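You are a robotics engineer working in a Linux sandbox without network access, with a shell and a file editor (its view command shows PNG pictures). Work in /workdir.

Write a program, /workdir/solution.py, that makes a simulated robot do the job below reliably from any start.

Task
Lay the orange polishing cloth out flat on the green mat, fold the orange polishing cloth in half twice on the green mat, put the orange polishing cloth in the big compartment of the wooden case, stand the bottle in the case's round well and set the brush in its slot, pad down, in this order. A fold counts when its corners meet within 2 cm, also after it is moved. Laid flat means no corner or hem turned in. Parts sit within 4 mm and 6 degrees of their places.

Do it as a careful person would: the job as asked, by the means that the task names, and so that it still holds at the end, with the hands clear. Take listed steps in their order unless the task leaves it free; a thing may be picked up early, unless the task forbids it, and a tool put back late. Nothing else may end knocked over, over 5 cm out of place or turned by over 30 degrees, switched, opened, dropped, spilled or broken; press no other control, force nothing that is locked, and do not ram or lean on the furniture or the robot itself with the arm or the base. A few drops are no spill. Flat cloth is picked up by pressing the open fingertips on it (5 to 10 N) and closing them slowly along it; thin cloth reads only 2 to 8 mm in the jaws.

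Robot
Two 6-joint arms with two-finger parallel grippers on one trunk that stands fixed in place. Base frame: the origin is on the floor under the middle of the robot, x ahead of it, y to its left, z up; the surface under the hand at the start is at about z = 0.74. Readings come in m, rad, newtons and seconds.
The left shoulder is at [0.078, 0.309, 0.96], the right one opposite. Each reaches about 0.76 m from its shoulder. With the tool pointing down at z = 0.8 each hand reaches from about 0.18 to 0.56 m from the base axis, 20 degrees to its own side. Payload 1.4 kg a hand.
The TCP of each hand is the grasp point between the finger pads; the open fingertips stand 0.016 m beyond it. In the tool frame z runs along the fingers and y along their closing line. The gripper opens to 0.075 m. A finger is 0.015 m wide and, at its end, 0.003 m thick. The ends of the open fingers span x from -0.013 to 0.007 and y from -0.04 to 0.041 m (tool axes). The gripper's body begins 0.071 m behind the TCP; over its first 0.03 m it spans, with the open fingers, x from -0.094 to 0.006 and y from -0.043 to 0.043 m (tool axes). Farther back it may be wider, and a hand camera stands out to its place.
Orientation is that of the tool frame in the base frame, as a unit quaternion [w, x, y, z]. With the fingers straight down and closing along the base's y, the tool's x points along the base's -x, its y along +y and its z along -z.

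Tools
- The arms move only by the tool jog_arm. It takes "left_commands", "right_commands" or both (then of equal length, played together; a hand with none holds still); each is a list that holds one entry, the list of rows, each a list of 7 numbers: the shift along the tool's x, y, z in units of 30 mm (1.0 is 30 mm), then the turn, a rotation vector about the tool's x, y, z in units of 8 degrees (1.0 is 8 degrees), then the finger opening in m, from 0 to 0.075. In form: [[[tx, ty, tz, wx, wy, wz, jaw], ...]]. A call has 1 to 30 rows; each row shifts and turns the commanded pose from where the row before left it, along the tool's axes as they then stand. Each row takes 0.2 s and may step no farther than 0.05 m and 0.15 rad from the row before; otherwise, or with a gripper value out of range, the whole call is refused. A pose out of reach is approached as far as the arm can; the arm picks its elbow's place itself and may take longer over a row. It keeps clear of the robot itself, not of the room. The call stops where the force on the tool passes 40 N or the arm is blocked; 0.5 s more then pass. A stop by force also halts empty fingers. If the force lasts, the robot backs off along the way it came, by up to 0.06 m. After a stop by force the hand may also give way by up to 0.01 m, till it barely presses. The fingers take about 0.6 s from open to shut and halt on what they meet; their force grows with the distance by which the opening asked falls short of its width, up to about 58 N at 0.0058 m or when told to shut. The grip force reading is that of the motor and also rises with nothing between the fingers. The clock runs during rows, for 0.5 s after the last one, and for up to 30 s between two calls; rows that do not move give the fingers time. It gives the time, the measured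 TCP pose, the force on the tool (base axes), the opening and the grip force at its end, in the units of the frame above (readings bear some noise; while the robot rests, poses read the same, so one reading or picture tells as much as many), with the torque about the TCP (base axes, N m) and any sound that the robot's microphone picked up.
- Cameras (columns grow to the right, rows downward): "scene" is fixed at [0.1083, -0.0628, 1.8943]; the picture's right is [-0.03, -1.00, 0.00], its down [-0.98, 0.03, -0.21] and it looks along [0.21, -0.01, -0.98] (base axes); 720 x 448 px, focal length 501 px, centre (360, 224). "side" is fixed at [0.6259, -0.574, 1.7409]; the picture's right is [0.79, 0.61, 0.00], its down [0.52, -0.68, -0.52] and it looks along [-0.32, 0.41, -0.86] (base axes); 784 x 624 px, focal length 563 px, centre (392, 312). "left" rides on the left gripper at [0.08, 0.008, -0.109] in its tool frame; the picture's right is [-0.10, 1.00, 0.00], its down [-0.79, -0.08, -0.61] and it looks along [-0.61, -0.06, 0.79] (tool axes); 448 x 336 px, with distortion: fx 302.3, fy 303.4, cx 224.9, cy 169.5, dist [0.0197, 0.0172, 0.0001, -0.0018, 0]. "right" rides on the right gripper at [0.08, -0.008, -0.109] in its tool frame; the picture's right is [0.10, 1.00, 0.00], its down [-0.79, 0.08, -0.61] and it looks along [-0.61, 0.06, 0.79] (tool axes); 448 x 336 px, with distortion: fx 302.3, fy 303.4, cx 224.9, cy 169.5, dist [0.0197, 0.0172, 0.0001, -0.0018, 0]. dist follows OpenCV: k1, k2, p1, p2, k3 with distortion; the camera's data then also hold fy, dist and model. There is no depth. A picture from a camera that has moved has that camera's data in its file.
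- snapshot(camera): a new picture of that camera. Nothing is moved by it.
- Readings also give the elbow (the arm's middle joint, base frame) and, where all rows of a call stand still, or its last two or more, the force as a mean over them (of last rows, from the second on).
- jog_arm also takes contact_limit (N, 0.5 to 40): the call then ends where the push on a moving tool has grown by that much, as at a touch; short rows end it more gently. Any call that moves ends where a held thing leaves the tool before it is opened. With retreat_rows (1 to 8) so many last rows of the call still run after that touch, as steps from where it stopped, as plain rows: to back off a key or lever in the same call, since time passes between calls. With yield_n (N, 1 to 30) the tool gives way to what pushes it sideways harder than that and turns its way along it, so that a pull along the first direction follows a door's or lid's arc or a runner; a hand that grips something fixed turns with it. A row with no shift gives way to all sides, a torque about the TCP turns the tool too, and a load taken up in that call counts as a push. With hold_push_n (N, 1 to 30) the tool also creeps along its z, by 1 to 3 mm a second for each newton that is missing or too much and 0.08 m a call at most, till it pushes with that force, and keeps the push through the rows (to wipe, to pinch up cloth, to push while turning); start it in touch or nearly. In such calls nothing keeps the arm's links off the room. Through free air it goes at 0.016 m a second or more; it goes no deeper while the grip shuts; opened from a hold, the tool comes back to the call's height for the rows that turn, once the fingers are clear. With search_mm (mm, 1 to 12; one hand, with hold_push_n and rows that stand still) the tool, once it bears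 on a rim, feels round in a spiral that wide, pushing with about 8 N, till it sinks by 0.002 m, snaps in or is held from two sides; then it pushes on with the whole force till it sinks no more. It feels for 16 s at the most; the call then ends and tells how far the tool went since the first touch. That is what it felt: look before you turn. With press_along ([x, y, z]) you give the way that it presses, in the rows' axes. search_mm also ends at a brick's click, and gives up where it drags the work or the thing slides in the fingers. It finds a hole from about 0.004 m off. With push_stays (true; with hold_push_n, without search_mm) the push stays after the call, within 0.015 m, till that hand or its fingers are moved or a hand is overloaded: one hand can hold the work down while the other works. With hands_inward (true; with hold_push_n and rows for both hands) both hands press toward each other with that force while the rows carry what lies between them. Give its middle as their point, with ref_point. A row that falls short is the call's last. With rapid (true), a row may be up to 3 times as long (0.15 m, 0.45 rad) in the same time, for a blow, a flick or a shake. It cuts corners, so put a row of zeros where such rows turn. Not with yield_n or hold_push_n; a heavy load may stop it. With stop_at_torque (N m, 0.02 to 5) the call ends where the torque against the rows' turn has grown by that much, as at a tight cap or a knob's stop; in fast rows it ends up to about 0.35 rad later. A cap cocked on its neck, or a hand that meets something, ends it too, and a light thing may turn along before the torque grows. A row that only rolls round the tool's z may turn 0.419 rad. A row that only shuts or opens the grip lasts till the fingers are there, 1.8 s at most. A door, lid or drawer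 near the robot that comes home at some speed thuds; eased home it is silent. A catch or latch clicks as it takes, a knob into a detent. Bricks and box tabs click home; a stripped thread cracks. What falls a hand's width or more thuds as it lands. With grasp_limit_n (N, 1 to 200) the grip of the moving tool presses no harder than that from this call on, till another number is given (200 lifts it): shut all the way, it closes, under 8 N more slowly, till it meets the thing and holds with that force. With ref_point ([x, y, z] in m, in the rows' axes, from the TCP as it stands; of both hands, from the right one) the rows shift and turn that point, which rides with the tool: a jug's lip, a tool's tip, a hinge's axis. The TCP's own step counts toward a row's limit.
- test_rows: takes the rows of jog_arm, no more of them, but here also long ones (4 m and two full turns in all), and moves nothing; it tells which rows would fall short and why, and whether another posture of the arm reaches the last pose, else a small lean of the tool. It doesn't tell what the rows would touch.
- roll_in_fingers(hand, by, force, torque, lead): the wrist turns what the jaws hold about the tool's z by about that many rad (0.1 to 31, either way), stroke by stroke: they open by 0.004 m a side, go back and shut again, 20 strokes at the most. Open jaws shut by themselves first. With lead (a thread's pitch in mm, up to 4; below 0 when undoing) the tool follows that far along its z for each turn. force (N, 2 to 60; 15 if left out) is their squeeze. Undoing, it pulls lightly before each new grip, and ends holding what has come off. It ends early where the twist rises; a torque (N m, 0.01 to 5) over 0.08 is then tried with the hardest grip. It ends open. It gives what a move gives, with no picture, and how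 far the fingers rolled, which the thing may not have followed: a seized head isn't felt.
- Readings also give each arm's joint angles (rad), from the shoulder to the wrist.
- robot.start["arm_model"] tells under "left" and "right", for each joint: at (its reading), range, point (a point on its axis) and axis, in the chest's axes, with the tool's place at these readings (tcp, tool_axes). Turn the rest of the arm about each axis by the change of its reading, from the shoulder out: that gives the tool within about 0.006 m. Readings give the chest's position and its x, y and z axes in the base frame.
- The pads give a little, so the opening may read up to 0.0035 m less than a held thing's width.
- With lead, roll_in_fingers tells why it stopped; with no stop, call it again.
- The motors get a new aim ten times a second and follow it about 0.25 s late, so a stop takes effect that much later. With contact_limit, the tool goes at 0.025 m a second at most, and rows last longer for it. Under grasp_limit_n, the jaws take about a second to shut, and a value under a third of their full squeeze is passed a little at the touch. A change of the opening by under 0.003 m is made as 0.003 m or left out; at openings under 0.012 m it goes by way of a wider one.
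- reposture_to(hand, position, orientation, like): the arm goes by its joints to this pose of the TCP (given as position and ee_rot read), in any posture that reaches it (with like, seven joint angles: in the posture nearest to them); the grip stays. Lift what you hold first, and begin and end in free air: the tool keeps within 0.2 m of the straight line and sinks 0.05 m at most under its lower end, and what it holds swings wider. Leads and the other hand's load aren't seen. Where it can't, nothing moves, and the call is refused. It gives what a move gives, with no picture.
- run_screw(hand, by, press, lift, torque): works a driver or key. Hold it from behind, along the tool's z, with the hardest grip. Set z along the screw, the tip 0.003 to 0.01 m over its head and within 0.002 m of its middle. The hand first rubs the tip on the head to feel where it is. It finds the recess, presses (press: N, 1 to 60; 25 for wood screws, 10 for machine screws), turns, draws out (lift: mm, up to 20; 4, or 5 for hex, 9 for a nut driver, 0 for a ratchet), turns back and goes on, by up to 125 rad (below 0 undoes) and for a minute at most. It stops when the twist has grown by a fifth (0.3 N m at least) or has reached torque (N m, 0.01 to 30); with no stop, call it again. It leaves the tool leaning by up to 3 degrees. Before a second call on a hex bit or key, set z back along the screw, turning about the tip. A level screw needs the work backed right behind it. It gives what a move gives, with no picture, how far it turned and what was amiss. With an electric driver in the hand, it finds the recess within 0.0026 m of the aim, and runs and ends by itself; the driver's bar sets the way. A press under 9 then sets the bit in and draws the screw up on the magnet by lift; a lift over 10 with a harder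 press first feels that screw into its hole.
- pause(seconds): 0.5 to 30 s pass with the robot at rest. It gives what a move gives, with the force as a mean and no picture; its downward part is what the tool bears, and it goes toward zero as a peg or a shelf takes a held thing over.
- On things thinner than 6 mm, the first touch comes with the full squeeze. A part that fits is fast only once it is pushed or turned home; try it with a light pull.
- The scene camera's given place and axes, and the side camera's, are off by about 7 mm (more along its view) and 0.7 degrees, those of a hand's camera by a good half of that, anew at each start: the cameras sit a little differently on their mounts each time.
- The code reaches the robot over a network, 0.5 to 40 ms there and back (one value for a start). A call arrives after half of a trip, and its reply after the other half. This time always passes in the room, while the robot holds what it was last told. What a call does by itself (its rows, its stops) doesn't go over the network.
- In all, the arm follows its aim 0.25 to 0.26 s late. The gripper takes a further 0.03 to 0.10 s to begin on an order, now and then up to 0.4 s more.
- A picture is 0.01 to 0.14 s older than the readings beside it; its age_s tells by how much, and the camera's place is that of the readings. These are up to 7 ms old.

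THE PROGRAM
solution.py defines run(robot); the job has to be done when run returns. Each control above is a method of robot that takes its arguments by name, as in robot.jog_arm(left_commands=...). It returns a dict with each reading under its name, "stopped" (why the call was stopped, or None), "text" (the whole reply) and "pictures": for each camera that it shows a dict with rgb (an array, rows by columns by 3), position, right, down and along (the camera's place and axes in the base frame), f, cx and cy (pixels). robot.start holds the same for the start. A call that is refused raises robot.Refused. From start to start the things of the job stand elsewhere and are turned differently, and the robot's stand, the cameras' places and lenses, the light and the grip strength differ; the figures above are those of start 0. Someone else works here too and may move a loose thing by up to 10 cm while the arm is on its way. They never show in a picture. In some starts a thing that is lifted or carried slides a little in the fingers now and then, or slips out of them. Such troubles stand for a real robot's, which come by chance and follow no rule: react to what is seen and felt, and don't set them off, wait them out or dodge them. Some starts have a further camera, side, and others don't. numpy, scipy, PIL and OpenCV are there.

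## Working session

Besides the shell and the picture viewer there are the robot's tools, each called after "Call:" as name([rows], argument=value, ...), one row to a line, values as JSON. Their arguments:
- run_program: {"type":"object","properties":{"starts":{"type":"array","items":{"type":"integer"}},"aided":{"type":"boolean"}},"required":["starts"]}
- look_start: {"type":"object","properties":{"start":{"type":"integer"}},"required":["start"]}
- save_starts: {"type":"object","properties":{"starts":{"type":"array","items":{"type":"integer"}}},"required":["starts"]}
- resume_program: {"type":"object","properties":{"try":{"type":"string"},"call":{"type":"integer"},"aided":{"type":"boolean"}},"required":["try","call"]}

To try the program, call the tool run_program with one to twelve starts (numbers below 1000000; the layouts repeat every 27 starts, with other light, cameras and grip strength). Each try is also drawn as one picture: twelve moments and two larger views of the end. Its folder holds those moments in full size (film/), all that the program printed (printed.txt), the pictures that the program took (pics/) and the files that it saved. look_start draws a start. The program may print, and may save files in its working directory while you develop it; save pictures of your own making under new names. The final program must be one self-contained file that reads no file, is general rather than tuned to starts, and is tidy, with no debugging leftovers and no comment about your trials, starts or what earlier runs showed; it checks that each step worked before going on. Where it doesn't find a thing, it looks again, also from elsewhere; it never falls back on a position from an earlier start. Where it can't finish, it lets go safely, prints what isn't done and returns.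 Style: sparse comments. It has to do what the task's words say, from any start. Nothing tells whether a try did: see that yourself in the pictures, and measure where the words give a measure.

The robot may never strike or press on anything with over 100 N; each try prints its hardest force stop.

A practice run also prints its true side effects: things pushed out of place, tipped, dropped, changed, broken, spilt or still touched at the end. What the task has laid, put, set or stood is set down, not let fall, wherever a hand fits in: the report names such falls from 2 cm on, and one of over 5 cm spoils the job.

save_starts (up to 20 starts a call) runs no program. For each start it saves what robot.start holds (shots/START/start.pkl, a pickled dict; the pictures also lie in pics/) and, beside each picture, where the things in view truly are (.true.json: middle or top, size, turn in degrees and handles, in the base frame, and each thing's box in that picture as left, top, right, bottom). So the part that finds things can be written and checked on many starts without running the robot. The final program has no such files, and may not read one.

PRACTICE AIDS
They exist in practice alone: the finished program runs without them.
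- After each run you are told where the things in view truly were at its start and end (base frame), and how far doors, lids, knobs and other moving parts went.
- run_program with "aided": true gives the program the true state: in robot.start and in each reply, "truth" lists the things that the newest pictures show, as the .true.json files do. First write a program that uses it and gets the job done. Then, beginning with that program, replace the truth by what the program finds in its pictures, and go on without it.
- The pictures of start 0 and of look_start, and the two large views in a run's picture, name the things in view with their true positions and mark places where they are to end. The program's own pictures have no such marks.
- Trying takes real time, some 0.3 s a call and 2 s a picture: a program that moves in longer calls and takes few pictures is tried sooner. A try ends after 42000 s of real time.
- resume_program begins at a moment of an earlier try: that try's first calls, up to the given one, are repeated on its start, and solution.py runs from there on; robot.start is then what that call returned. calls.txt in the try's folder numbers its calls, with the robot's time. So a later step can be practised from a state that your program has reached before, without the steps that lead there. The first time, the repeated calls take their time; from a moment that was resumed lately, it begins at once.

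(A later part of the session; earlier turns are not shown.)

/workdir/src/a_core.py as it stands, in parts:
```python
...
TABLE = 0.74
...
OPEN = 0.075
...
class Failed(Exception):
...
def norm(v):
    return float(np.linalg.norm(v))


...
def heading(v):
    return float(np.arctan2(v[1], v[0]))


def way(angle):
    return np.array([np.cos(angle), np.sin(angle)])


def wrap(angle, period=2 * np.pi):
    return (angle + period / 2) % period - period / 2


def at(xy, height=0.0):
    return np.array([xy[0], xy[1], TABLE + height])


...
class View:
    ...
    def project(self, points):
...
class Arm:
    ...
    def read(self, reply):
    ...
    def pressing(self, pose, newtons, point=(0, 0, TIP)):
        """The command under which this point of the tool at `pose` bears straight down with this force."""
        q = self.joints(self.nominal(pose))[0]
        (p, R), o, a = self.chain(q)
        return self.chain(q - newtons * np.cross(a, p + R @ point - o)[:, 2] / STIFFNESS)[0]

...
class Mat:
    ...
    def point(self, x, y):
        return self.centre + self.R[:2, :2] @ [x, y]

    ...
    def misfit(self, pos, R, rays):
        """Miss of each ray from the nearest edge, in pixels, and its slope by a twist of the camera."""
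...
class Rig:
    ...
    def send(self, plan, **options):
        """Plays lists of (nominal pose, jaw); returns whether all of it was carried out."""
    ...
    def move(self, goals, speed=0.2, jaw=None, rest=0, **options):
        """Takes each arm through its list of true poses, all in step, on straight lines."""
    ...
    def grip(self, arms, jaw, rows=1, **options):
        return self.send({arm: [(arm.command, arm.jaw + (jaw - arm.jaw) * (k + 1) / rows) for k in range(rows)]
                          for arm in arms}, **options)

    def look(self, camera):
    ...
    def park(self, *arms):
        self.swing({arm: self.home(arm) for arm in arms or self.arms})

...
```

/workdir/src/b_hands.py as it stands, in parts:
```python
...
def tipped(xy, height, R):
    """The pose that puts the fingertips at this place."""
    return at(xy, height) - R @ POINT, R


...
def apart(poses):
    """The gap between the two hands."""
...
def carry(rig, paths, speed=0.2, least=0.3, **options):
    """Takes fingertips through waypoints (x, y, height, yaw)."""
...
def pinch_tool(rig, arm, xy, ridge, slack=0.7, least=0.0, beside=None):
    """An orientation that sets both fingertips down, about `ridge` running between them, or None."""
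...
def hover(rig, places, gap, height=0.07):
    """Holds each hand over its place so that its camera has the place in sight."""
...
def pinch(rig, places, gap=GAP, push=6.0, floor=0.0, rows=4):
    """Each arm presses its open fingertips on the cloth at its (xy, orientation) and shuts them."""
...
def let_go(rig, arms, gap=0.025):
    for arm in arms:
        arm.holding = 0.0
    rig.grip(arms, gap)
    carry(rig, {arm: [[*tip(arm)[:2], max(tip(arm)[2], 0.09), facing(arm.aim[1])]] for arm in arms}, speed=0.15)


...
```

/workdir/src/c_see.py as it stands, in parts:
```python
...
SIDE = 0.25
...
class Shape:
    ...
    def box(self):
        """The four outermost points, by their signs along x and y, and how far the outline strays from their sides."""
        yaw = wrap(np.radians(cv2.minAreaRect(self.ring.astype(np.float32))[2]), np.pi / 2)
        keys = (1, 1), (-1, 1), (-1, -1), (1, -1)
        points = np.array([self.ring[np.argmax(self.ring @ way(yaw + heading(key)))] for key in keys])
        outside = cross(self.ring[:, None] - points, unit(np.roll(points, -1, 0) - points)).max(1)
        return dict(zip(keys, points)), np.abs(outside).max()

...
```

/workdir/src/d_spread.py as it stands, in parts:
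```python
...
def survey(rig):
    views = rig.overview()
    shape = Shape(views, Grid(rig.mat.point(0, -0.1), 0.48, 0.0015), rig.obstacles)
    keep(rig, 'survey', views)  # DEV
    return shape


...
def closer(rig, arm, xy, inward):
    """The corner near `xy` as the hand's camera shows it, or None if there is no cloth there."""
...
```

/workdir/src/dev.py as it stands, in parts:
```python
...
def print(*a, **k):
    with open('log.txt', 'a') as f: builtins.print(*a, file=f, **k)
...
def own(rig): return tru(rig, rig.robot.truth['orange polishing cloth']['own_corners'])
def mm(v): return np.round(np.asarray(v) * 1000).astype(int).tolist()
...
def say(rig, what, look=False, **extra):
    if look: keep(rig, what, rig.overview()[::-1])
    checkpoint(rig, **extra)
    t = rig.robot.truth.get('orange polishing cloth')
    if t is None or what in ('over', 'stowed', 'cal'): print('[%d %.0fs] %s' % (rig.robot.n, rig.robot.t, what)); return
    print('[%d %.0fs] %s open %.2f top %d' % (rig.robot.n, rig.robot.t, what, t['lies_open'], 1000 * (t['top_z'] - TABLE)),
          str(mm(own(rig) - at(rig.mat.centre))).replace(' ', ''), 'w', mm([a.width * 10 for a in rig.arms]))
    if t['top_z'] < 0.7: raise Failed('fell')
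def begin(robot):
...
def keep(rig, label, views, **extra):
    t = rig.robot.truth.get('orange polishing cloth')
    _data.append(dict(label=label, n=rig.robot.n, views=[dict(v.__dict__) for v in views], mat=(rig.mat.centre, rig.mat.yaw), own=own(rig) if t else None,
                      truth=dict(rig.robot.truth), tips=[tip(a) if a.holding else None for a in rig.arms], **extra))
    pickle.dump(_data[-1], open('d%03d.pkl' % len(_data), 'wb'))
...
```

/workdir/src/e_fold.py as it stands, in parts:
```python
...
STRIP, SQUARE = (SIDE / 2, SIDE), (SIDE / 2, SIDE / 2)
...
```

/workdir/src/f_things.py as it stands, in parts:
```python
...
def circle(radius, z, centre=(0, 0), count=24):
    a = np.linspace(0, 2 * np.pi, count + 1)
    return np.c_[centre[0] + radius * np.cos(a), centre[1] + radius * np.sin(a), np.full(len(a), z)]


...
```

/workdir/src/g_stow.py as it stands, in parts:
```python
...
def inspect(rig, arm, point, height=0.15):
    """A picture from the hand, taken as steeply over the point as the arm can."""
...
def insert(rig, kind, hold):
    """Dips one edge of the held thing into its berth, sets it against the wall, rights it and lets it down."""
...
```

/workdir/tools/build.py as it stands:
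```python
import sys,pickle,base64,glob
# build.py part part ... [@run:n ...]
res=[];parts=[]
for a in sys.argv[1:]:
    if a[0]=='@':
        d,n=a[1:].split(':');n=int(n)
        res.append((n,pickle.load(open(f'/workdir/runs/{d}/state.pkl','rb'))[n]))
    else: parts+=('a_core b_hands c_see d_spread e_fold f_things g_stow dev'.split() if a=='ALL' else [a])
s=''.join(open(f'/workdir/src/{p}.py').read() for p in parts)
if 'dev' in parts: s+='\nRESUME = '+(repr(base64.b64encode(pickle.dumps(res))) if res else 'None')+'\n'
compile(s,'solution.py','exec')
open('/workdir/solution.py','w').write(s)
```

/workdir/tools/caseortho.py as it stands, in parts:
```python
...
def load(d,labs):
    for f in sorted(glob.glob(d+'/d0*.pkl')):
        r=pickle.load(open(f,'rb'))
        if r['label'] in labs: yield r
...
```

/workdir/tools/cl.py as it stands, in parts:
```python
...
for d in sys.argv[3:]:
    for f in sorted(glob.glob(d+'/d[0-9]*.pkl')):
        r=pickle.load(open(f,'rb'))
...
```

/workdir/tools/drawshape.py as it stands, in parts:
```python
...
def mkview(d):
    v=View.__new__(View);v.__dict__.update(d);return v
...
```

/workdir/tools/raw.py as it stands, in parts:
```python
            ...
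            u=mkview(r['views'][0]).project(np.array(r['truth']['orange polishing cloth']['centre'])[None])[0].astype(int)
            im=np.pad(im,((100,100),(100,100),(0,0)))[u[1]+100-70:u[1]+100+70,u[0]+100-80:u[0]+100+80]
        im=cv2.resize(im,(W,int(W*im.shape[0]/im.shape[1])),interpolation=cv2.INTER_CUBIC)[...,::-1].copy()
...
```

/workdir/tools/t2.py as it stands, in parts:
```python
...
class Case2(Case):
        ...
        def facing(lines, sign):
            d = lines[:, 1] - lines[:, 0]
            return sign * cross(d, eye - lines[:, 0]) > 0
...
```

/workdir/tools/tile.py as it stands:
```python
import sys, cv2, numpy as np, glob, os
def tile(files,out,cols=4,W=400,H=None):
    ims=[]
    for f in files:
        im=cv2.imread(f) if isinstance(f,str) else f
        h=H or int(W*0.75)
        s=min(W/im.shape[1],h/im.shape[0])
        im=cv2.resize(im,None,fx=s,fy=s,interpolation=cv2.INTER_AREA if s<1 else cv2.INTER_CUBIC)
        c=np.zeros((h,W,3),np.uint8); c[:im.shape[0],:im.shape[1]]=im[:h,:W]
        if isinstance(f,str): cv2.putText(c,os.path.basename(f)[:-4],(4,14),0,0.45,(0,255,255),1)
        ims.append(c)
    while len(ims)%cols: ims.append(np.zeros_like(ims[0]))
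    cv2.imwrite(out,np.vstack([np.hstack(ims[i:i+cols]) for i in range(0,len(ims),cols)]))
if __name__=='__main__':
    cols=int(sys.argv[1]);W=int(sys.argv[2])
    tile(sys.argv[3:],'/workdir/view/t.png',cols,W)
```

Call:
resume_program(try="036_start8", call=163, aided=true)

```text
start 8: the program ran to its end; ended at 364 s after 90 calls; force stops 0; side effects: none; picture: runs/047_start8/film.png
truly, at the start (base frame, m): orange polishing cloth middle [0.462, -0.385, 0.754], its own corners [[0.44, -0.281, 0.741], [0.469, -0.356, 0.741], [0.56, -0.476, 0.741], [0.374, -0.395, 0.741]], 35% lying open; green mat top [0.425, -0.055, 0.74], turned -90.0 degrees; big compartment of the wooden case top [0.385, 0.298, 0.75], turned -90.0 degrees; cleaner bottle middle [0.453, 0.543, 0.789], turned -13.0 degrees; record brush middle [0.349, 0.432, 0.76], turned -81.0 degrees; cleaning job tray middle [0.385, 0.31, 0.747], turned -90.0 degrees; wooden case middle [0.385, 0.268, 0.758], turned -90.0 degrees
truly, at the end (base frame, m): orange polishing cloth middle [0.398, -0.03, 0.745], its own corners [[0.457, 0.09, 0.748], [0.444, 0.09, 0.746], [0.463, -0.149, 0.746], [0.439, -0.144, 0.741]], 45% lying open; green mat top [0.425, -0.055, 0.74], turned -90.0 degrees; big compartment of the wooden case top [0.385, 0.298, 0.75], turned -90.0 degrees; cleaner bottle middle [0.453, 0.543, 0.789], turned -13.0 degrees; record brush middle [0.349, 0.432, 0.76], turned -81.0 degrees; wooden case middle [0.385, 0.268, 0.758], turned -90.0 degrees; cleaning job tray middle [0.385, 0.31, 0.747], turned -90.0 degrees
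truly, parts that move: channel one fader slides from 0 (shut) to 70 (open) mm: 0 at the start, 0 to 0 on the way, 0 at the end; channel two fader slides from 0 (shut) to 70 (open) mm: 8 at the start, 8 to 8 on the way, 8 at the end; channel three fader slides from 0 (shut) to 70 (open) mm: 4 at the start, 4 to 4 on the way, 4 at the end; channel four fader slides from 0 (shut) to 70 (open) mm: 0 at the start, 0 to 0 on the way, 0 at the end; channel five fader slides from 0 (shut) to 70 (open) mm: 8 at the start, 8 to 8 on the way, 8 at the end
```

```bash
cd /workdir; R=$(ls -d runs/* | tail -1); echo $R; cat $R/log.txt | cut -c1-200; python3 tools/raw.py $R o 5 240
```

```text
runs/047_start8
a miss [[5, 258], [6, 253], [-1, 0], [3, 2]] tilt 0.00
[178 287s] LIFT a open 0.46 top 59 [[39,153,1],[39,148,3],[24,-88,48],[23,-87,43]] w [295, 19]
[181 290s] back open 0.48 top 9 [[39,153,1],[39,148,4],[35,-104,7],[40,-100,1]] w [295, 698]
b miss [[1, -1], [1, -6], [-3, -258], [2, -254]] tilt 0.00
[196 304s] LIFT b open 0.48 top 58 [[30,145,45],[27,142,50],[41,-92,7],[46,-90,1]] w [15, 698]
[199 307s] back open 0.51 top 14 [[38,157,1],[36,155,7],[41,-93,7],[45,-90,1]] w [698, 698]
c miss [[119, 256], [117, 254], [122, 6], [126, 9]] tilt 0.00
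[214 326s] LIFT c open 0.41 top 73 [[17,147,1],[17,142,4],[1,-83,4],[-4,-83,1]] w [698, 31]
[217 329s] back open 0.46 top 34 [[17,147,1],[17,142,4],[24,-105,4],[9,-99,1]] w [698, 701]
d miss [[-7, 251], [-7, 246], [0, -1], [-15, 5]] tilt 0.00
[232 342s] LIFT d open 0.45 top 59 [[19,146,1],[20,139,4],[19,-100,50],[4,-97,6]] w [698, 15]
[235 346s] back open 0.47 top 26 [[19,146,1],[20,139,5],[36,-101,3],[5,-99,1]] w [698, 595]
e miss [[-3, 3], [-2, -4], [14, -244], [-17, -242]] tilt 0.25
[250 360s] LIFT e open 0.42 top 57 [[17,138,43],[11,130,46],[38,-95,5],[14,-90,1]] w [698, 19]
[253 364s] back open 0.45 top 22 [[32,145,8],[19,145,6],[38,-94,6],[14,-89,1]] w [698, 598]
```

View /workdir/view/t.png

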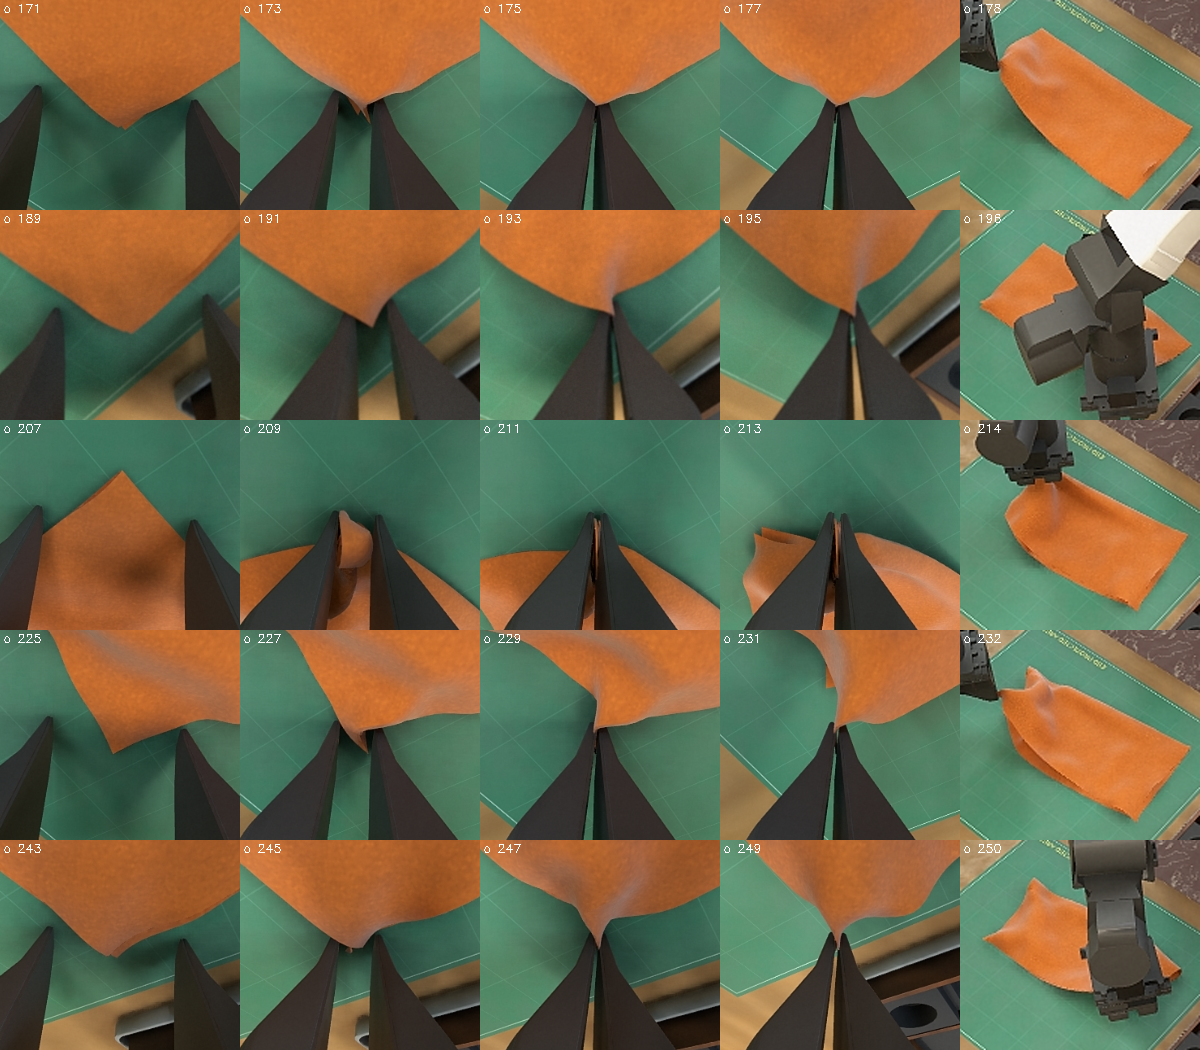

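```bash
cd /workdir && cat > src/exp30.py <<'EOF'
def shot(rig, arm, label): keep(rig, label, [rig.look(arm)])
def both(rig, arm): shot(rig, arm, 'o'); keep(rig, 'o', [rig.look('side')])
def outside(rig, arm, key, s, push, label):
    rig.park()
    shape = survey(rig); c, _ = shape.box(); _, yaw, _ = shape.misfit(SQUARE)
    xy, inward = c[key], way(yaw + heading(key) + np.pi)
    gap = min(OPEN, 2 * s + 0.03)
    R = pinch_tool(rig, arm, xy + s * inward, heading(inward), 0.1)
    hover(rig, {arm: (xy, R)}, gap)
    xy = closer(rig, arm, xy, inward)[0]
    spot = xy + s * inward
    print(label, 'miss', mm(own(rig)[:, :2] - xy), 'tilt %.2f' % np.arccos(-R[2, 2]))
    rig.move({arm: [tipped(spot, h, R) for h in (0.03, 0.008)]}, speed=0.12, jaw=gap)
    rig.send({arm: [(arm.pressing(tipped(spot, 0, R), f), gap) for f in np.linspace(0, push, 4)]}); shot(rig, arm, 'o')
    rig.grip([arm], 0, 7); shot(rig, arm, 'o')
    arm.body = wrap(heading(inward) - facing(R))
    return spot, inward, R
def main(robot):
    rig = begin(robot)
    global LIMIT
    LIMIT = 3000
    arm = rig.left
    for key in ((-1, -1), (1, 1)):
        spot, inward, R = outside(rig, arm, key, 0.02, 5, str(key))
        yaw = facing(R)
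        goal = rig.mat.point(-0.02, 0.05)
        carry(rig, {arm: [[*spot, 0.03, yaw], [*(spot + 0.04 * inward), 0.11, yaw], [*(spot + 0.08 * inward), 0.19, yaw]]}, speed=0.12, least=0.1, rest=3)
        both(rig, arm); say(rig, 'hang')
        carry(rig, {arm: [[*(goal + 0.075 * inward), 0.19, yaw], [*(goal + 0.02 * inward), 0.12, yaw]]}, speed=0.12, least=0.1)
        both(rig, arm); say(rig, 'half')
        carry(rig, {arm: [[*(goal - 0.04 * inward), 0.05, yaw], [*(goal - 0.07 * inward), 0.008, yaw]]}, speed=0.12, least=0.1)
        both(rig, arm); say(rig, 'down')
        let_go(rig, [arm], 0.05); both(rig, arm); say(rig, 'free')
EOF
python3 tools/build.py ALL exp30 @041_start8:187
```

```text
(no output)
```

Call:
resume_program(try="041_start8", call=187, aided=true)

```text
start 8: the program ran to its end; ended at 355 s after 46 calls; force stops 0; side effects: none; picture: runs/048_start8/film.png
truly, at the start (base frame, m): orange polishing cloth middle [0.462, -0.385, 0.754], its own corners [[0.44, -0.281, 0.741], [0.469, -0.356, 0.741], [0.56, -0.476, 0.741], [0.374, -0.395, 0.741]], 35% lying open; green mat top [0.425, -0.055, 0.74], turned -90.0 degrees; big compartment of the wooden case top [0.385, 0.298, 0.75], turned -90.0 degrees; cleaner bottle middle [0.453, 0.543, 0.789], turned -13.0 degrees; record brush middle [0.349, 0.432, 0.76], turned -81.0 degrees; cleaning job tray middle [0.385, 0.31, 0.747], turned -90.0 degrees; wooden case middle [0.385, 0.268, 0.758], turned -90.0 degrees
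truly, at the end (base frame, m): orange polishing cloth middle [0.378, -0.012, 0.753], its own corners [[0.413, -0.054, 0.741], [0.399, -0.049, 0.742], [0.468, 0.057, 0.754], [0.475, 0.047, 0.752]], 31% lying open; green mat top [0.425, -0.055, 0.74], turned -90.0 degrees; big compartment of the wooden case top [0.385, 0.298, 0.75], turned -90.0 degrees; cleaner bottle middle [0.453, 0.543, 0.789], turned -13.0 degrees; record brush middle [0.349, 0.432, 0.76], turned -81.0 degrees; wooden case middle [0.385, 0.268, 0.758], turned -90.0 degrees; cleaning job tray middle [0.385, 0.31, 0.747], turned -90.0 degrees; channel one fader middle [0.384, -0.697, 0.789], slid to 0.0 (shut 0.0, open 0.07); channel two fader middle [0.381, -0.728, 0.789], slid to 0.008 (shut 0.0, open 0.07); channel three fader middle [0.366, -0.755, 0.789], slid to 0.004 (shut 0.0, open 0.07); channel four fader middle [0.351, -0.781, 0.789], slid to 0.0 (shut 0.0, open 0.07); channel five fader middle [0.347, -0.812, 0.789], slid to 0.008 (shut 0.0, open 0.07)
truly, parts that move: channel one fader slides from 0 (shut) to 70 (open) mm: 0 at the start, 0 to 0 on the way, 0 at the end; channel two fader slides from 0 (shut) to 70 (open) mm: 8 at the start, 8 to 8 on the way, 8 at the end; channel three fader slides from 0 (shut) to 70 (open) mm: 4 at the start, 4 to 4 on the way, 4 at the end; channel four fader slides from 0 (shut) to 70 (open) mm: 0 at the start, 0 to 0 on the way, 0 at the end; channel five fader slides from 0 (shut) to 70 (open) mm: 8 at the start, 8 to 8 on the way, 8 at the end
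```

```bash
cd /workdir; R=$(ls -d runs/* | tail -1); echo $R; cat $R/log.txt | cut -c1-200; python3 tools/raw.py $R o 5 240
```

```text
runs/048_start8
(-1, -1) miss [[124, 116], [121, 115], [136, 131], [139, 122]] tilt 0.00
[200 316s] hang open 0.15 top 220 [[29,138,83],[34,158,90],[68,186,103],[82,178,123]] w [34, 245]
[203 318s] half open 0.15 top 146 [[44,87,9],[47,108,16],[80,139,30],[93,126,48]] w [34, 245]
[206 320s] down open 0.21 top 40 [[33,87,1],[12,92,1],[38,126,1],[48,102,1]] w [34, 245]
[210 322s] free open 0.25 top 32 [[33,89,1],[12,92,1],[40,127,2],[48,106,1]] w [499, 245]
(1, 1) miss [[-2, -39], [-23, -36], [5, -1], [13, -22]] tilt 0.00
[223 349s] hang open 0.16 top 209 [[9,63,1],[5,76,14],[-30,75,202],[-35,70,203]] w [28, 245]
[226 351s] half open 0.18 top 146 [[-21,-5,1],[-34,0,2],[-25,45,137],[-30,40,137]] w [28, 245]
[229 353s] down open 0.29 top 47 [[-12,1,1],[-26,6,2],[42,107,26],[37,101,26]] w [28, 245]
[233 355s] free open 0.31 top 45 [[-12,1,1],[-26,6,2],[43,112,14],[50,102,12]] w [502, 245]
```

View /workdir/view/t.png

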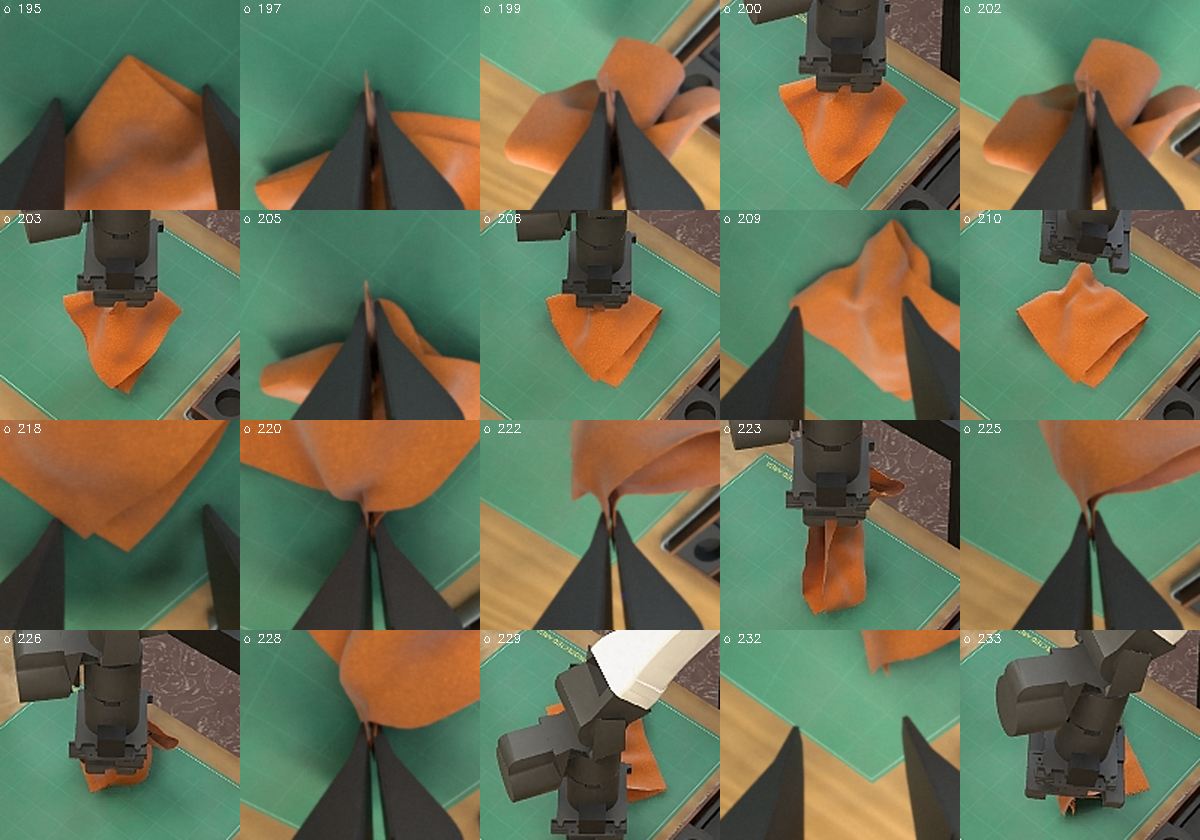

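```bash
cd /workdir && cat > src/exp31.py <<'EOF'
def shot(rig, arm, label): keep(rig, label, [rig.look(arm)])
def all3(rig, label):
    for cam in (rig.left, rig.right, 'side' if 'side' in rig.fixed else 'scene'): shot(rig, cam, label)
def nip(rig, arm, xy, inward, depth, least, push=5):
    gap = min(OPEN, 2 * depth + 0.03)
    R = pinch_tool(rig, arm, xy + depth * inward, heading(inward), 0.2, least)
    if R is None: raise Failed('no tool')
    hover(rig, {arm: (xy, R)}, gap)
    xy = closer(rig, arm, xy, inward)[0]
    spot = xy + depth * inward
    print('  nip', arm.side, 'miss', mm(np.sort(np.linalg.norm(own(rig)[:, :2] - xy, axis=1))[:2]), 'yaw %.2f tilt %.2f' % (facing(R), np.arccos(-R[2, 2])))
    ok = pinch(rig, {arm: (spot, R)}, gap, push, 0, 7)
    print('    w', mm(arm.width * 10), 'apart', mm(apart({a: a.aim for a in rig.arms})))
    return xy, spot, facing(R), np.arccos(-R[2, 2])
def flip(rig, holds, ahead, tail, hook, low):
    # holds: arm -> (corner, spot, yaw, tilt); tail(): arm -> goal corner
    d = way(ahead)
    goals = tail()
    def go(path, **k):
        side = {arm: (h[1] - h[0]) - ((h[1] - h[0]) @ d) * d for arm, h in holds.items()}
        carry(rig, {arm: [[*(goals[arm] + side[arm] + s * d), h, holds[arm][2]] for s, h in path] for arm in holds}, least=0.35, **k)
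        print('    apart', mm(apart({a: a.aim for a in rig.arms})), [a.force.round(0).tolist() for a in rig.arms])
    go([(-0.205, 0.06), (-0.15, 0.095)], speed=0.12); all3(rig, 'f'); say(rig, 'up')
    goals = tail()
    go([(-0.10, 0.09), (-0.055, 0.055), (-hook - 0.005, 0.03), (-hook, low)], speed=0.1, rest=1); all3(rig, 'f'); say(rig, 'down')
    rig.grip(rig.arms, 0.035, 3)
    for a in rig.arms: a.holding = 0
    say(rig, 'open')
    go([(-hook - 0.005, 0.07)], speed=0.1); all3(rig, 'f'); say(rig, 'free')
    rig.park()
def nearest(rig, xy):
    P = own(rig); P = P[P[:, 2] < TABLE + 0.012][:, :2]; dist = np.linalg.norm(P - xy, axis=1)
    return P[dist < dist.min() + 0.03].mean(0)
def drag(rig, holds, shift):
    carry(rig, {arm: [[*h[1], 0.04, h[2]], [*(h[1] + shift), 0.08, h[2]]] for arm, h in holds.items()}, speed=0.12, least=0.35)
def main(robot):
    rig = begin(robot)
    global LIMIT
    LIMIT = 3000
    L, R = rig.arms
    rig.park(); shape = survey(rig); c, _ = shape.box(); centre, yaw, _ = shape.misfit((SIDE, SIDE))
    holds = {a: nip(rig, a, c[-1, a.sign], way(yaw - a.sign * np.pi / 4), 0.016, 0.2) for a in rig.arms}
    x0 = np.clip(0.47, rig.mat.centre[0] - 0.01, rig.mat.centre[0] + 0.1)
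    shift = np.array([x0 - c[1, 1][0], 0])
    drag(rig, holds, shift + [0.025, 0])
    flip(rig, holds, yaw, lambda: {a: nearest(rig, c[1, a.sign] + shift) for a in rig.arms}, 0.028, 0.014)
    shape = survey(rig); say(rig, 'ONCE'); c, _ = shape.box(); centre, yaw, _ = shape.misfit(STRIP)
    holds = {R: nip(rig, R, c[1, 1], way(yaw - 3 * np.pi / 4), 0.022, 0.1), L: nip(rig, L, c[-1, 1], way(yaw - np.pi / 4), 0.010, 0.45)}
    all3(rig, 'f'); say(rig, 'held2')
    shift = np.array([0, max(0.025, rig.mat.centre[1] + 0.03 - c[1, -1][1])])
    drag(rig, holds, shift - [0, 0.025])
    def tail():
        g = nearest(rig, c[1, -1] + shift)
        return {R: g, L: g + c[-1, -1] - c[1, -1]}
    flip(rig, holds, yaw - np.pi / 2, tail, 0.03, 0.02)
    say(rig, 'TWICE')
    keep(rig, 'f', [inspect(rig, L, at(rig.robot.truth['orange polishing cloth']['centre']), 0.16)]); rig.park(); say(rig, 'TWICE')
EOF
python3 tools/build.py ALL exp31 @036_start8:144
```

```text
(no output)
```

Call:
resume_program(try="036_start8", call=144, aided=true)

```text
start 8: the program ran to its end; ended at 276 s after 38 calls; force stops 0; side effects: care cloth is still touched; picture: runs/049_start8/film.png
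truly, at the start (base frame, m): orange polishing cloth middle [0.462, -0.385, 0.754], its own corners [[0.44, -0.281, 0.741], [0.469, -0.356, 0.741], [0.56, -0.476, 0.741], [0.374, -0.395, 0.741]], 35% lying open; green mat top [0.425, -0.055, 0.74], turned -90.0 degrees; big compartment of the wooden case top [0.385, 0.298, 0.75], turned -90.0 degrees; cleaner bottle middle [0.453, 0.543, 0.789], turned -13.0 degrees; record brush middle [0.349, 0.432, 0.76], turned -81.0 degrees; cleaning job tray middle [0.385, 0.31, 0.747], turned -90.0 degrees; wooden case middle [0.385, 0.268, 0.758], turned -90.0 degrees
truly, at the end (base frame, m): orange polishing cloth middle [0.409, -0.016, 0.747], its own corners [[0.398, 0.093, 0.761], [0.442, 0.097, 0.75], [0.462, -0.132, 0.741], [0.418, -0.13, 0.745]], 36% lying open; green mat top [0.425, -0.055, 0.74], turned -90.0 degrees; big compartment of the wooden case top [0.385, 0.298, 0.75], turned -90.0 degrees; cleaner bottle middle [0.453, 0.543, 0.789], turned -13.0 degrees; record brush middle [0.349, 0.432, 0.76], turned -81.0 degrees; wooden case middle [0.385, 0.268, 0.758], turned -90.0 degrees; cleaning job tray middle [0.385, 0.31, 0.747], turned -90.0 degrees
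truly, parts that move: channel one fader slides from 0 (shut) to 70 (open) mm: 0 at the start, 0 to 0 on the way, 0 at the end; channel two fader slides from 0 (shut) to 70 (open) mm: 8 at the start, 8 to 8 on the way, 8 at the end; channel three fader slides from 0 (shut) to 70 (open) mm: 4 at the start, 4 to 4 on the way, 4 at the end; channel four fader slides from 0 (shut) to 70 (open) mm: 0 at the start, 0 to 0 on the way, 0 at the end; channel five fader slides from 0 (shut) to 70 (open) mm: 8 at the start, 8 to 8 on the way, 8 at the end
```

```bash
cd /workdir; R=$(ls -d runs/* | tail -1); echo $R; cat $R/log.txt | cut -c1-200; CROP=0 python3 - <<'EOF'
s=open('/workdir/tools/raw.py').read()
s=s.replace("[u[1]+100-70:u[1]+100+70,u[0]+100-80:u[0]+100+80]","[u[1]+100-70:u[1]+100+70,u[0]+100-80:u[0]+100+80] if os.environ.get('CROP','1')=='1' else np.pad(im,((100,100),(100,100),(0,0)))[u[1]+100-75:u[1]+100+75,u[0]:u[0]+200]")
open('/workdir/tools/raw.py','w').write(s)
EOF
CROP=0 python3 tools/raw.py $R f 6 250
```

```text
runs/049_start8
  nip left miss [3, 252] yaw -0.79 tilt 0.20
    w 15 apart 392
  nip right miss [6, 236] yaw 0.78 tilt 0.20
    w 19 apart 74
    apart 98 [[-1.0, 0.0, -1.0], [-1.0, 0.0, -1.0]]
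[164 256s] up open 0.58 top 109 [[-121,141,110],[25,158,1],[29,-92,1],[-137,-81,95]] w [15, 19]
    apart 82 [[-1.0, 1.0, 1.0], [-0.0, -0.0, 0.0]]
[168 258s] down open 0.39 top 32 [[0,140,32],[26,159,1],[30,-93,1],[-17,-79,17]] w [15, 19]
[169 260s] open open 0.38 top 28 [[-12,139,18],[26,159,1],[30,-93,1],[-20,-75,14]] w [347, 347]
    apart 82 [[-3.0, 2.0, -1.0], [-1.0, -0.0, 0.0]]
[173 262s] free open 0.38 top 26 [[-12,139,18],[26,159,1],[30,-93,1],[-15,-86,5]] w [347, 347]
[176 265s] ONCE open 0.38 top 26 [[-12,139,18],[26,159,1],[30,-93,1],[-15,-86,5]] w [347, 347]
  nip right miss [3, 40] yaw 0.80 tilt 0.30
    w 22 apart 268
EXC <run_path>.Failed: no tool []
```

View /workdir/view/t.png

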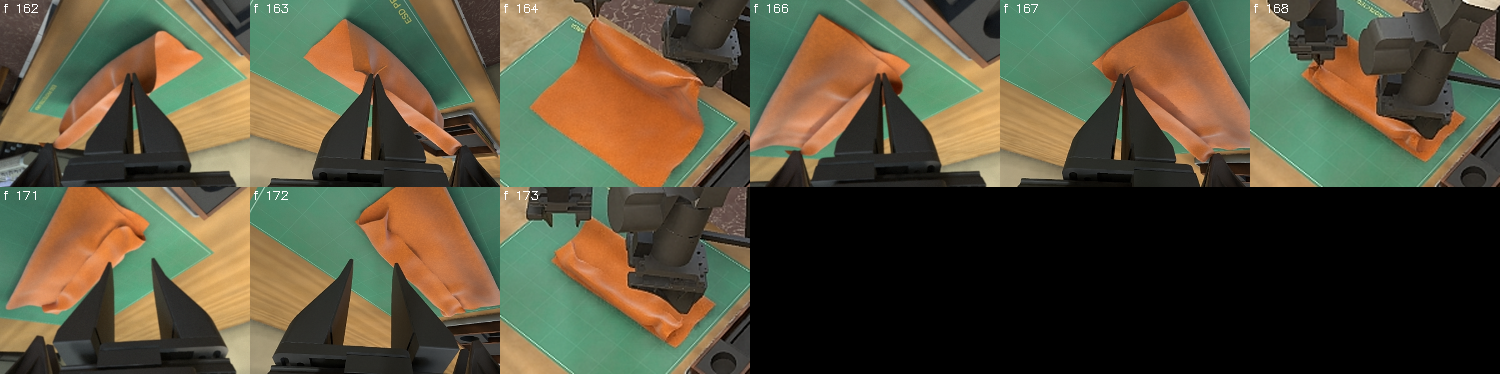

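```bash
cd /workdir && cat > src/exp32.py <<'EOF'
def shot(rig, arm, label): keep(rig, label, [rig.look(arm)])
def all3(rig, label, third='side'):
    for cam in (rig.left, rig.right, third if third in rig.fixed else 'scene'): shot(rig, cam, label)
def nip(rig, arm, xy, inward, depth, least, push=5):
    gap = min(OPEN, 2 * depth + 0.03)
    R = pinch_tool(rig, arm, xy + depth * inward, heading(inward), 0.3, least)
    if R is None: raise Failed('no tool')
    hover(rig, {arm: (xy, R)}, gap)
    xy = closer(rig, arm, xy, inward)[0]
    spot = xy + depth * inward
    print('  nip', arm.side, 'miss', mm(np.sort(np.linalg.norm(own(rig)[:, :2] - xy, axis=1))[:2]), 'yaw %.2f tilt %.2f' % (facing(R), np.arccos(-R[2, 2])))
    ok = pinch(rig, {arm: (spot, R)}, gap, push, 0, 7)
    print('    w', mm(arm.width * 10), 'apart', mm(apart({a: a.aim for a in rig.arms})))
    return xy, spot, facing(R), np.arccos(-R[2, 2])
def zlay(rig, holds, ahead, goals, tail, low):
    d = way(ahead)
    def go(path, **k):
        carry(rig, {arm: [[*(goals[arm] + h[1] - h[0] + s * d), z, h[2]] for s, z in path] for arm, h in holds.items()}, least=0.3, **k)
        print('    apart', mm(apart({a: a.aim for a in rig.arms})), [a.force.round(0).tolist() for a in rig.arms], 'goal', [mm(g - rig.mat.centre) for g in goals.values()])
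    carry(rig, {arm: [[*(h[1] + s * d), z, h[2]] for s, z in ((0.005, 0.05), (0.05, 0.16))] for arm, h in holds.items()}, least=0.3, speed=0.15)
    go([(-0.02, 0.255)], rest=4, speed=0.15); say(rig, 'hang')
    go([(0.04, 0.19), (0.16, 0.085)], speed=0.12); all3(rig, 'f', 'scene'); say(rig, 'far')
    goals = tail(goals)
    go([(0.12, 0.09), (0.07, 0.06), (0.03, 0.04)], speed=0.1); all3(rig, 'f'); say(rig, 'near')
    goals = tail(goals)
    go([(0.0, low)], speed=0.08, rest=1); all3(rig, 'f'); say(rig, 'down')
    rig.grip(rig.arms, 0.04, 3)
    for a in rig.arms: a.holding = 0
    go([(-0.015, low + 0.01), (-0.015, 0.08)], speed=0.1); all3(rig, 'f'); say(rig, 'free')
    rig.park()
def nearest(rig, xy):
    P = own(rig); P = P[P[:, 2] < TABLE + 0.02][:, :2]; dist = np.linalg.norm(P - xy, axis=1)
    return P[dist < dist.min() + 0.03].mean(0)
def main(robot):
    rig = begin(robot)
    global LIMIT
    LIMIT = 3000
    L, R = rig.arms; mat = rig.mat
    rig.park(); shape = survey(rig); c, _ = shape.box(); centre, yaw, _ = shape.misfit((SIDE, SIDE))
    holds = {a: nip(rig, a, c[-1, a.sign], way(yaw - a.sign * np.pi / 4), 0.016, 0.2) for a in rig.arms}
    x0 = np.clip(0.35, mat.centre[0] - 0.135, mat.centre[0]) - mat.centre[0]
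    zlay(rig, holds, mat.yaw, {a: mat.point(x0, -0.02 + a.sign * 0.124) for a in rig.arms}, lambda g: {a: nearest(rig, g[a]) for a in g}, 0.012)
    shape = survey(rig); say(rig, 'ONCE'); c, _ = shape.box(); centre, yaw, _ = shape.misfit(STRIP)
    holds = {L: nip(rig, L, c[-1, 1], way(yaw - np.pi / 4), 0.022, 0.6), R: nip(rig, R, c[1, 1], way(yaw - 3 * np.pi / 4), 0.010, 0.1)}
    all3(rig, 'f'); say(rig, 'held2')
    def tail(g):
        p = nearest(rig, g[L])
        return {L: p, R: p + g[R] - g[L]}
    g = mat.point(x0 + 0.02, 0.13)
    zlay(rig, holds, mat.yaw - np.pi / 2, {L: g, R: g + holds[R][0] - holds[L][0]}, tail, 0.018)
    keep(rig, 'f', [inspect(rig, L, at(rig.robot.truth['orange polishing cloth']['centre']), 0.16)]); rig.park(); say(rig, 'TWICE')
EOF
python3 tools/build.py ALL exp32 @036_start8:144
```

```text
(no output)
```

Call:
resume_program(try="036_start8", call=144, aided=true)

```text
start 8: the program ran to its end; ended at 276 s after 37 calls; force stops 0; side effects: none; picture: runs/050_start8/film.png
truly, at the start (base frame, m): orange polishing cloth middle [0.462, -0.385, 0.754], its own corners [[0.44, -0.281, 0.741], [0.469, -0.356, 0.741], [0.56, -0.476, 0.741], [0.374, -0.395, 0.741]], 35% lying open; green mat top [0.425, -0.055, 0.74], turned -90.0 degrees; big compartment of the wooden case top [0.385, 0.298, 0.75], turned -90.0 degrees; cleaner bottle middle [0.453, 0.543, 0.789], turned -13.0 degrees; record brush middle [0.349, 0.432, 0.76], turned -81.0 degrees; cleaning job tray middle [0.385, 0.31, 0.747], turned -90.0 degrees; wooden case middle [0.385, 0.268, 0.758], turned -90.0 degrees
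truly, at the end (base frame, m): orange polishing cloth middle [0.471, -0.077, 0.743], its own corners [[0.442, 0.039, 0.756], [0.427, 0.055, 0.744], [0.395, -0.193, 0.747], [0.397, -0.19, 0.747]], 51% lying open; green mat top [0.425, -0.055, 0.74], turned -90.0 degrees; big compartment of the wooden case top [0.385, 0.298, 0.75], turned -90.0 degrees; cleaner bottle middle [0.453, 0.543, 0.789], turned -13.0 degrees; record brush middle [0.349, 0.432, 0.76], turned -81.0 degrees; cleaning job tray middle [0.385, 0.31, 0.747], turned -90.0 degrees; wooden case middle [0.385, 0.268, 0.758], turned -90.0 degrees; channel one fader middle [0.384, -0.697, 0.789], slid to 0.0 (shut 0.0, open 0.07); channel two fader middle [0.381, -0.728, 0.789], slid to 0.008 (shut 0.0, open 0.07); channel three fader middle [0.366, -0.755, 0.789], slid to 0.004 (shut 0.0, open 0.07); channel four fader middle [0.351, -0.781, 0.789], slid to 0.0 (shut 0.0, open 0.07); channel five fader middle [0.347, -0.812, 0.789], slid to 0.008 (shut 0.0, open 0.07)
truly, parts that move: channel one fader slides from 0 (shut) to 70 (open) mm: 0 at the start, 0 to 0 on the way, 0 at the end; channel two fader slides from 0 (shut) to 70 (open) mm: 8 at the start, 8 to 8 on the way, 8 at the end; channel three fader slides from 0 (shut) to 70 (open) mm: 4 at the start, 4 to 4 on the way, 4 at the end; channel four fader slides from 0 (shut) to 70 (open) mm: 0 at the start, 0 to 0 on the way, 0 at the end; channel five fader slides from 0 (shut) to 70 (open) mm: 8 at the start, 8 to 8 on the way, 8 at the end
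```

```bash
cd /workdir; R=$(ls -d runs/* | tail -1); echo $R; cat $R/log.txt | cut -c1-200; CROP=0 python3 tools/raw.py $R f 6 250
```

```text
runs/050_start8
  nip left miss [3, 252] yaw -0.79 tilt 0.20
    w 15 apart 392
  nip right miss [6, 234] yaw 0.78 tilt 0.20
    w 15 apart 75
    apart 80 [[-1.0, 0.0, -1.0], [-1.0, 0.0, -1.0]] goal [[-76, 104], [-76, -144]]
[161 263s] hang open 0.16 top 270 [[-79,87,269],[-66,112,60],[-75,-130,37],[-101,-132,253]] w [15, 15]
    apart 61 [[-4.0, 2.0, -1.0], [-4.0, -2.0, -1.0]] goal [[-76, 104], [-76, -144]]
[165 266s] far open 0.58 top 106 [[100,83,105],[1,110,3],[-27,-138,10],[77,-131,89]] w [15, 15]
    apart 69 [[2.0, -2.0, -1.0], [3.0, 2.0, -2.0]] goal [[1, 110], [-27, -138]]
[169 268s] near open 0.53 top 53 [[48,90,52],[2,111,3],[-25,-137,10],[-3,-127,40]] w [15, 15]
    apart 72 [[1.0, -1.0, 0.0], [2.0, -0.0, 0.0]] goal [[2, 111], [-25, -137]]
[173 269s] down open 0.49 top 27 [[21,92,26],[2,110,3],[-29,-136,11],[-29,-125,13]] w [15, 15]
    apart 74 [[-2.0, 1.0, -0.0], [-1.0, -0.0, -1.0]] goal [[2, 111], [-25, -137]]
[178 273s] free open 0.51 top 16 [[17,94,16],[2,110,4],[-30,-138,7],[-28,-135,7]] w [397, 397]
[181 276s] ONCE open 0.51 top 16 [[17,94,16],[2,110,4],[-30,-138,7],[-28,-135,7]] w [397, 397]
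EXC <run_path>.Failed: no tool []
```

View /workdir/view/t.png

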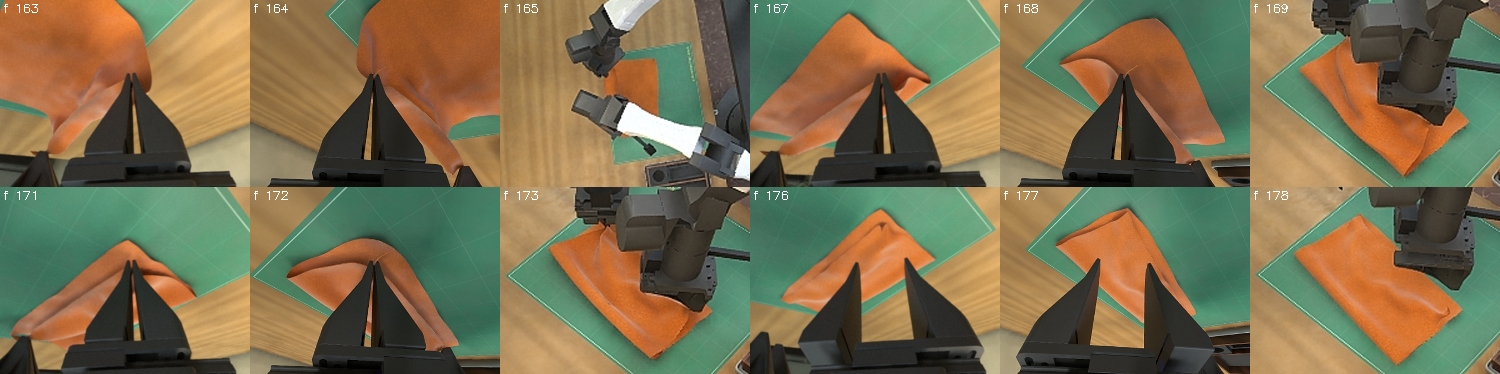

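```bash
cd /workdir && cat > tools/zoom.py <<'EOF'
import sys,glob,pickle,os,numpy as np,cv2
sys.path.insert(0,'/workdir/tools')
from drawshape import mkview
# zoom.py run n1,n2,.. W half : crops round the true corner nearest the picture's middle
d,ns,W,H=sys.argv[1],[int(x) for x in sys.argv[2].split(',')],int(sys.argv[3]),int(sys.argv[4])
ims=[];cols=int(os.environ.get('C',4))
for f in sorted(glob.glob(d+'/d[0-9]*.pkl')):
    r=pickle.load(open(f,'rb'))
    if r['n'] not in ns: continue
    v=mkview(r['views'][0]);U=v.project(r['own']);u=U[np.argmin(np.linalg.norm(U-[224,130],axis=1))]
    M=np.array([[W/2/H,0,W/2-u[0]*W/2/H],[0,W/2/H,W/2-u[1]*W/2/H]])
    im=cv2.warpAffine(v.rgb,M,(W,W),flags=cv2.INTER_CUBIC)[...,::-1].copy()
    for p in U: cv2.circle(im,tuple(int(x) for x in M@[*p,1]),2,(255,0,0),-1)
    cv2.putText(im,'%s %d'%(r['label'],r['n']),(3,12),0,0.42,(255,255,255),1);ims.append(im)
while len(ims)%cols: ims.append(np.zeros_like(ims[0]))
cv2.imwrite('/workdir/view/t.png',np.vstack([np.hstack(ims[i:i+cols]) for i in range(0,len(ims),cols)]))
EOF
python3 tools/zoom.py runs/050_start8 163,164,167,168,171,172,176,177 330 70
```

```text
(no output)
```

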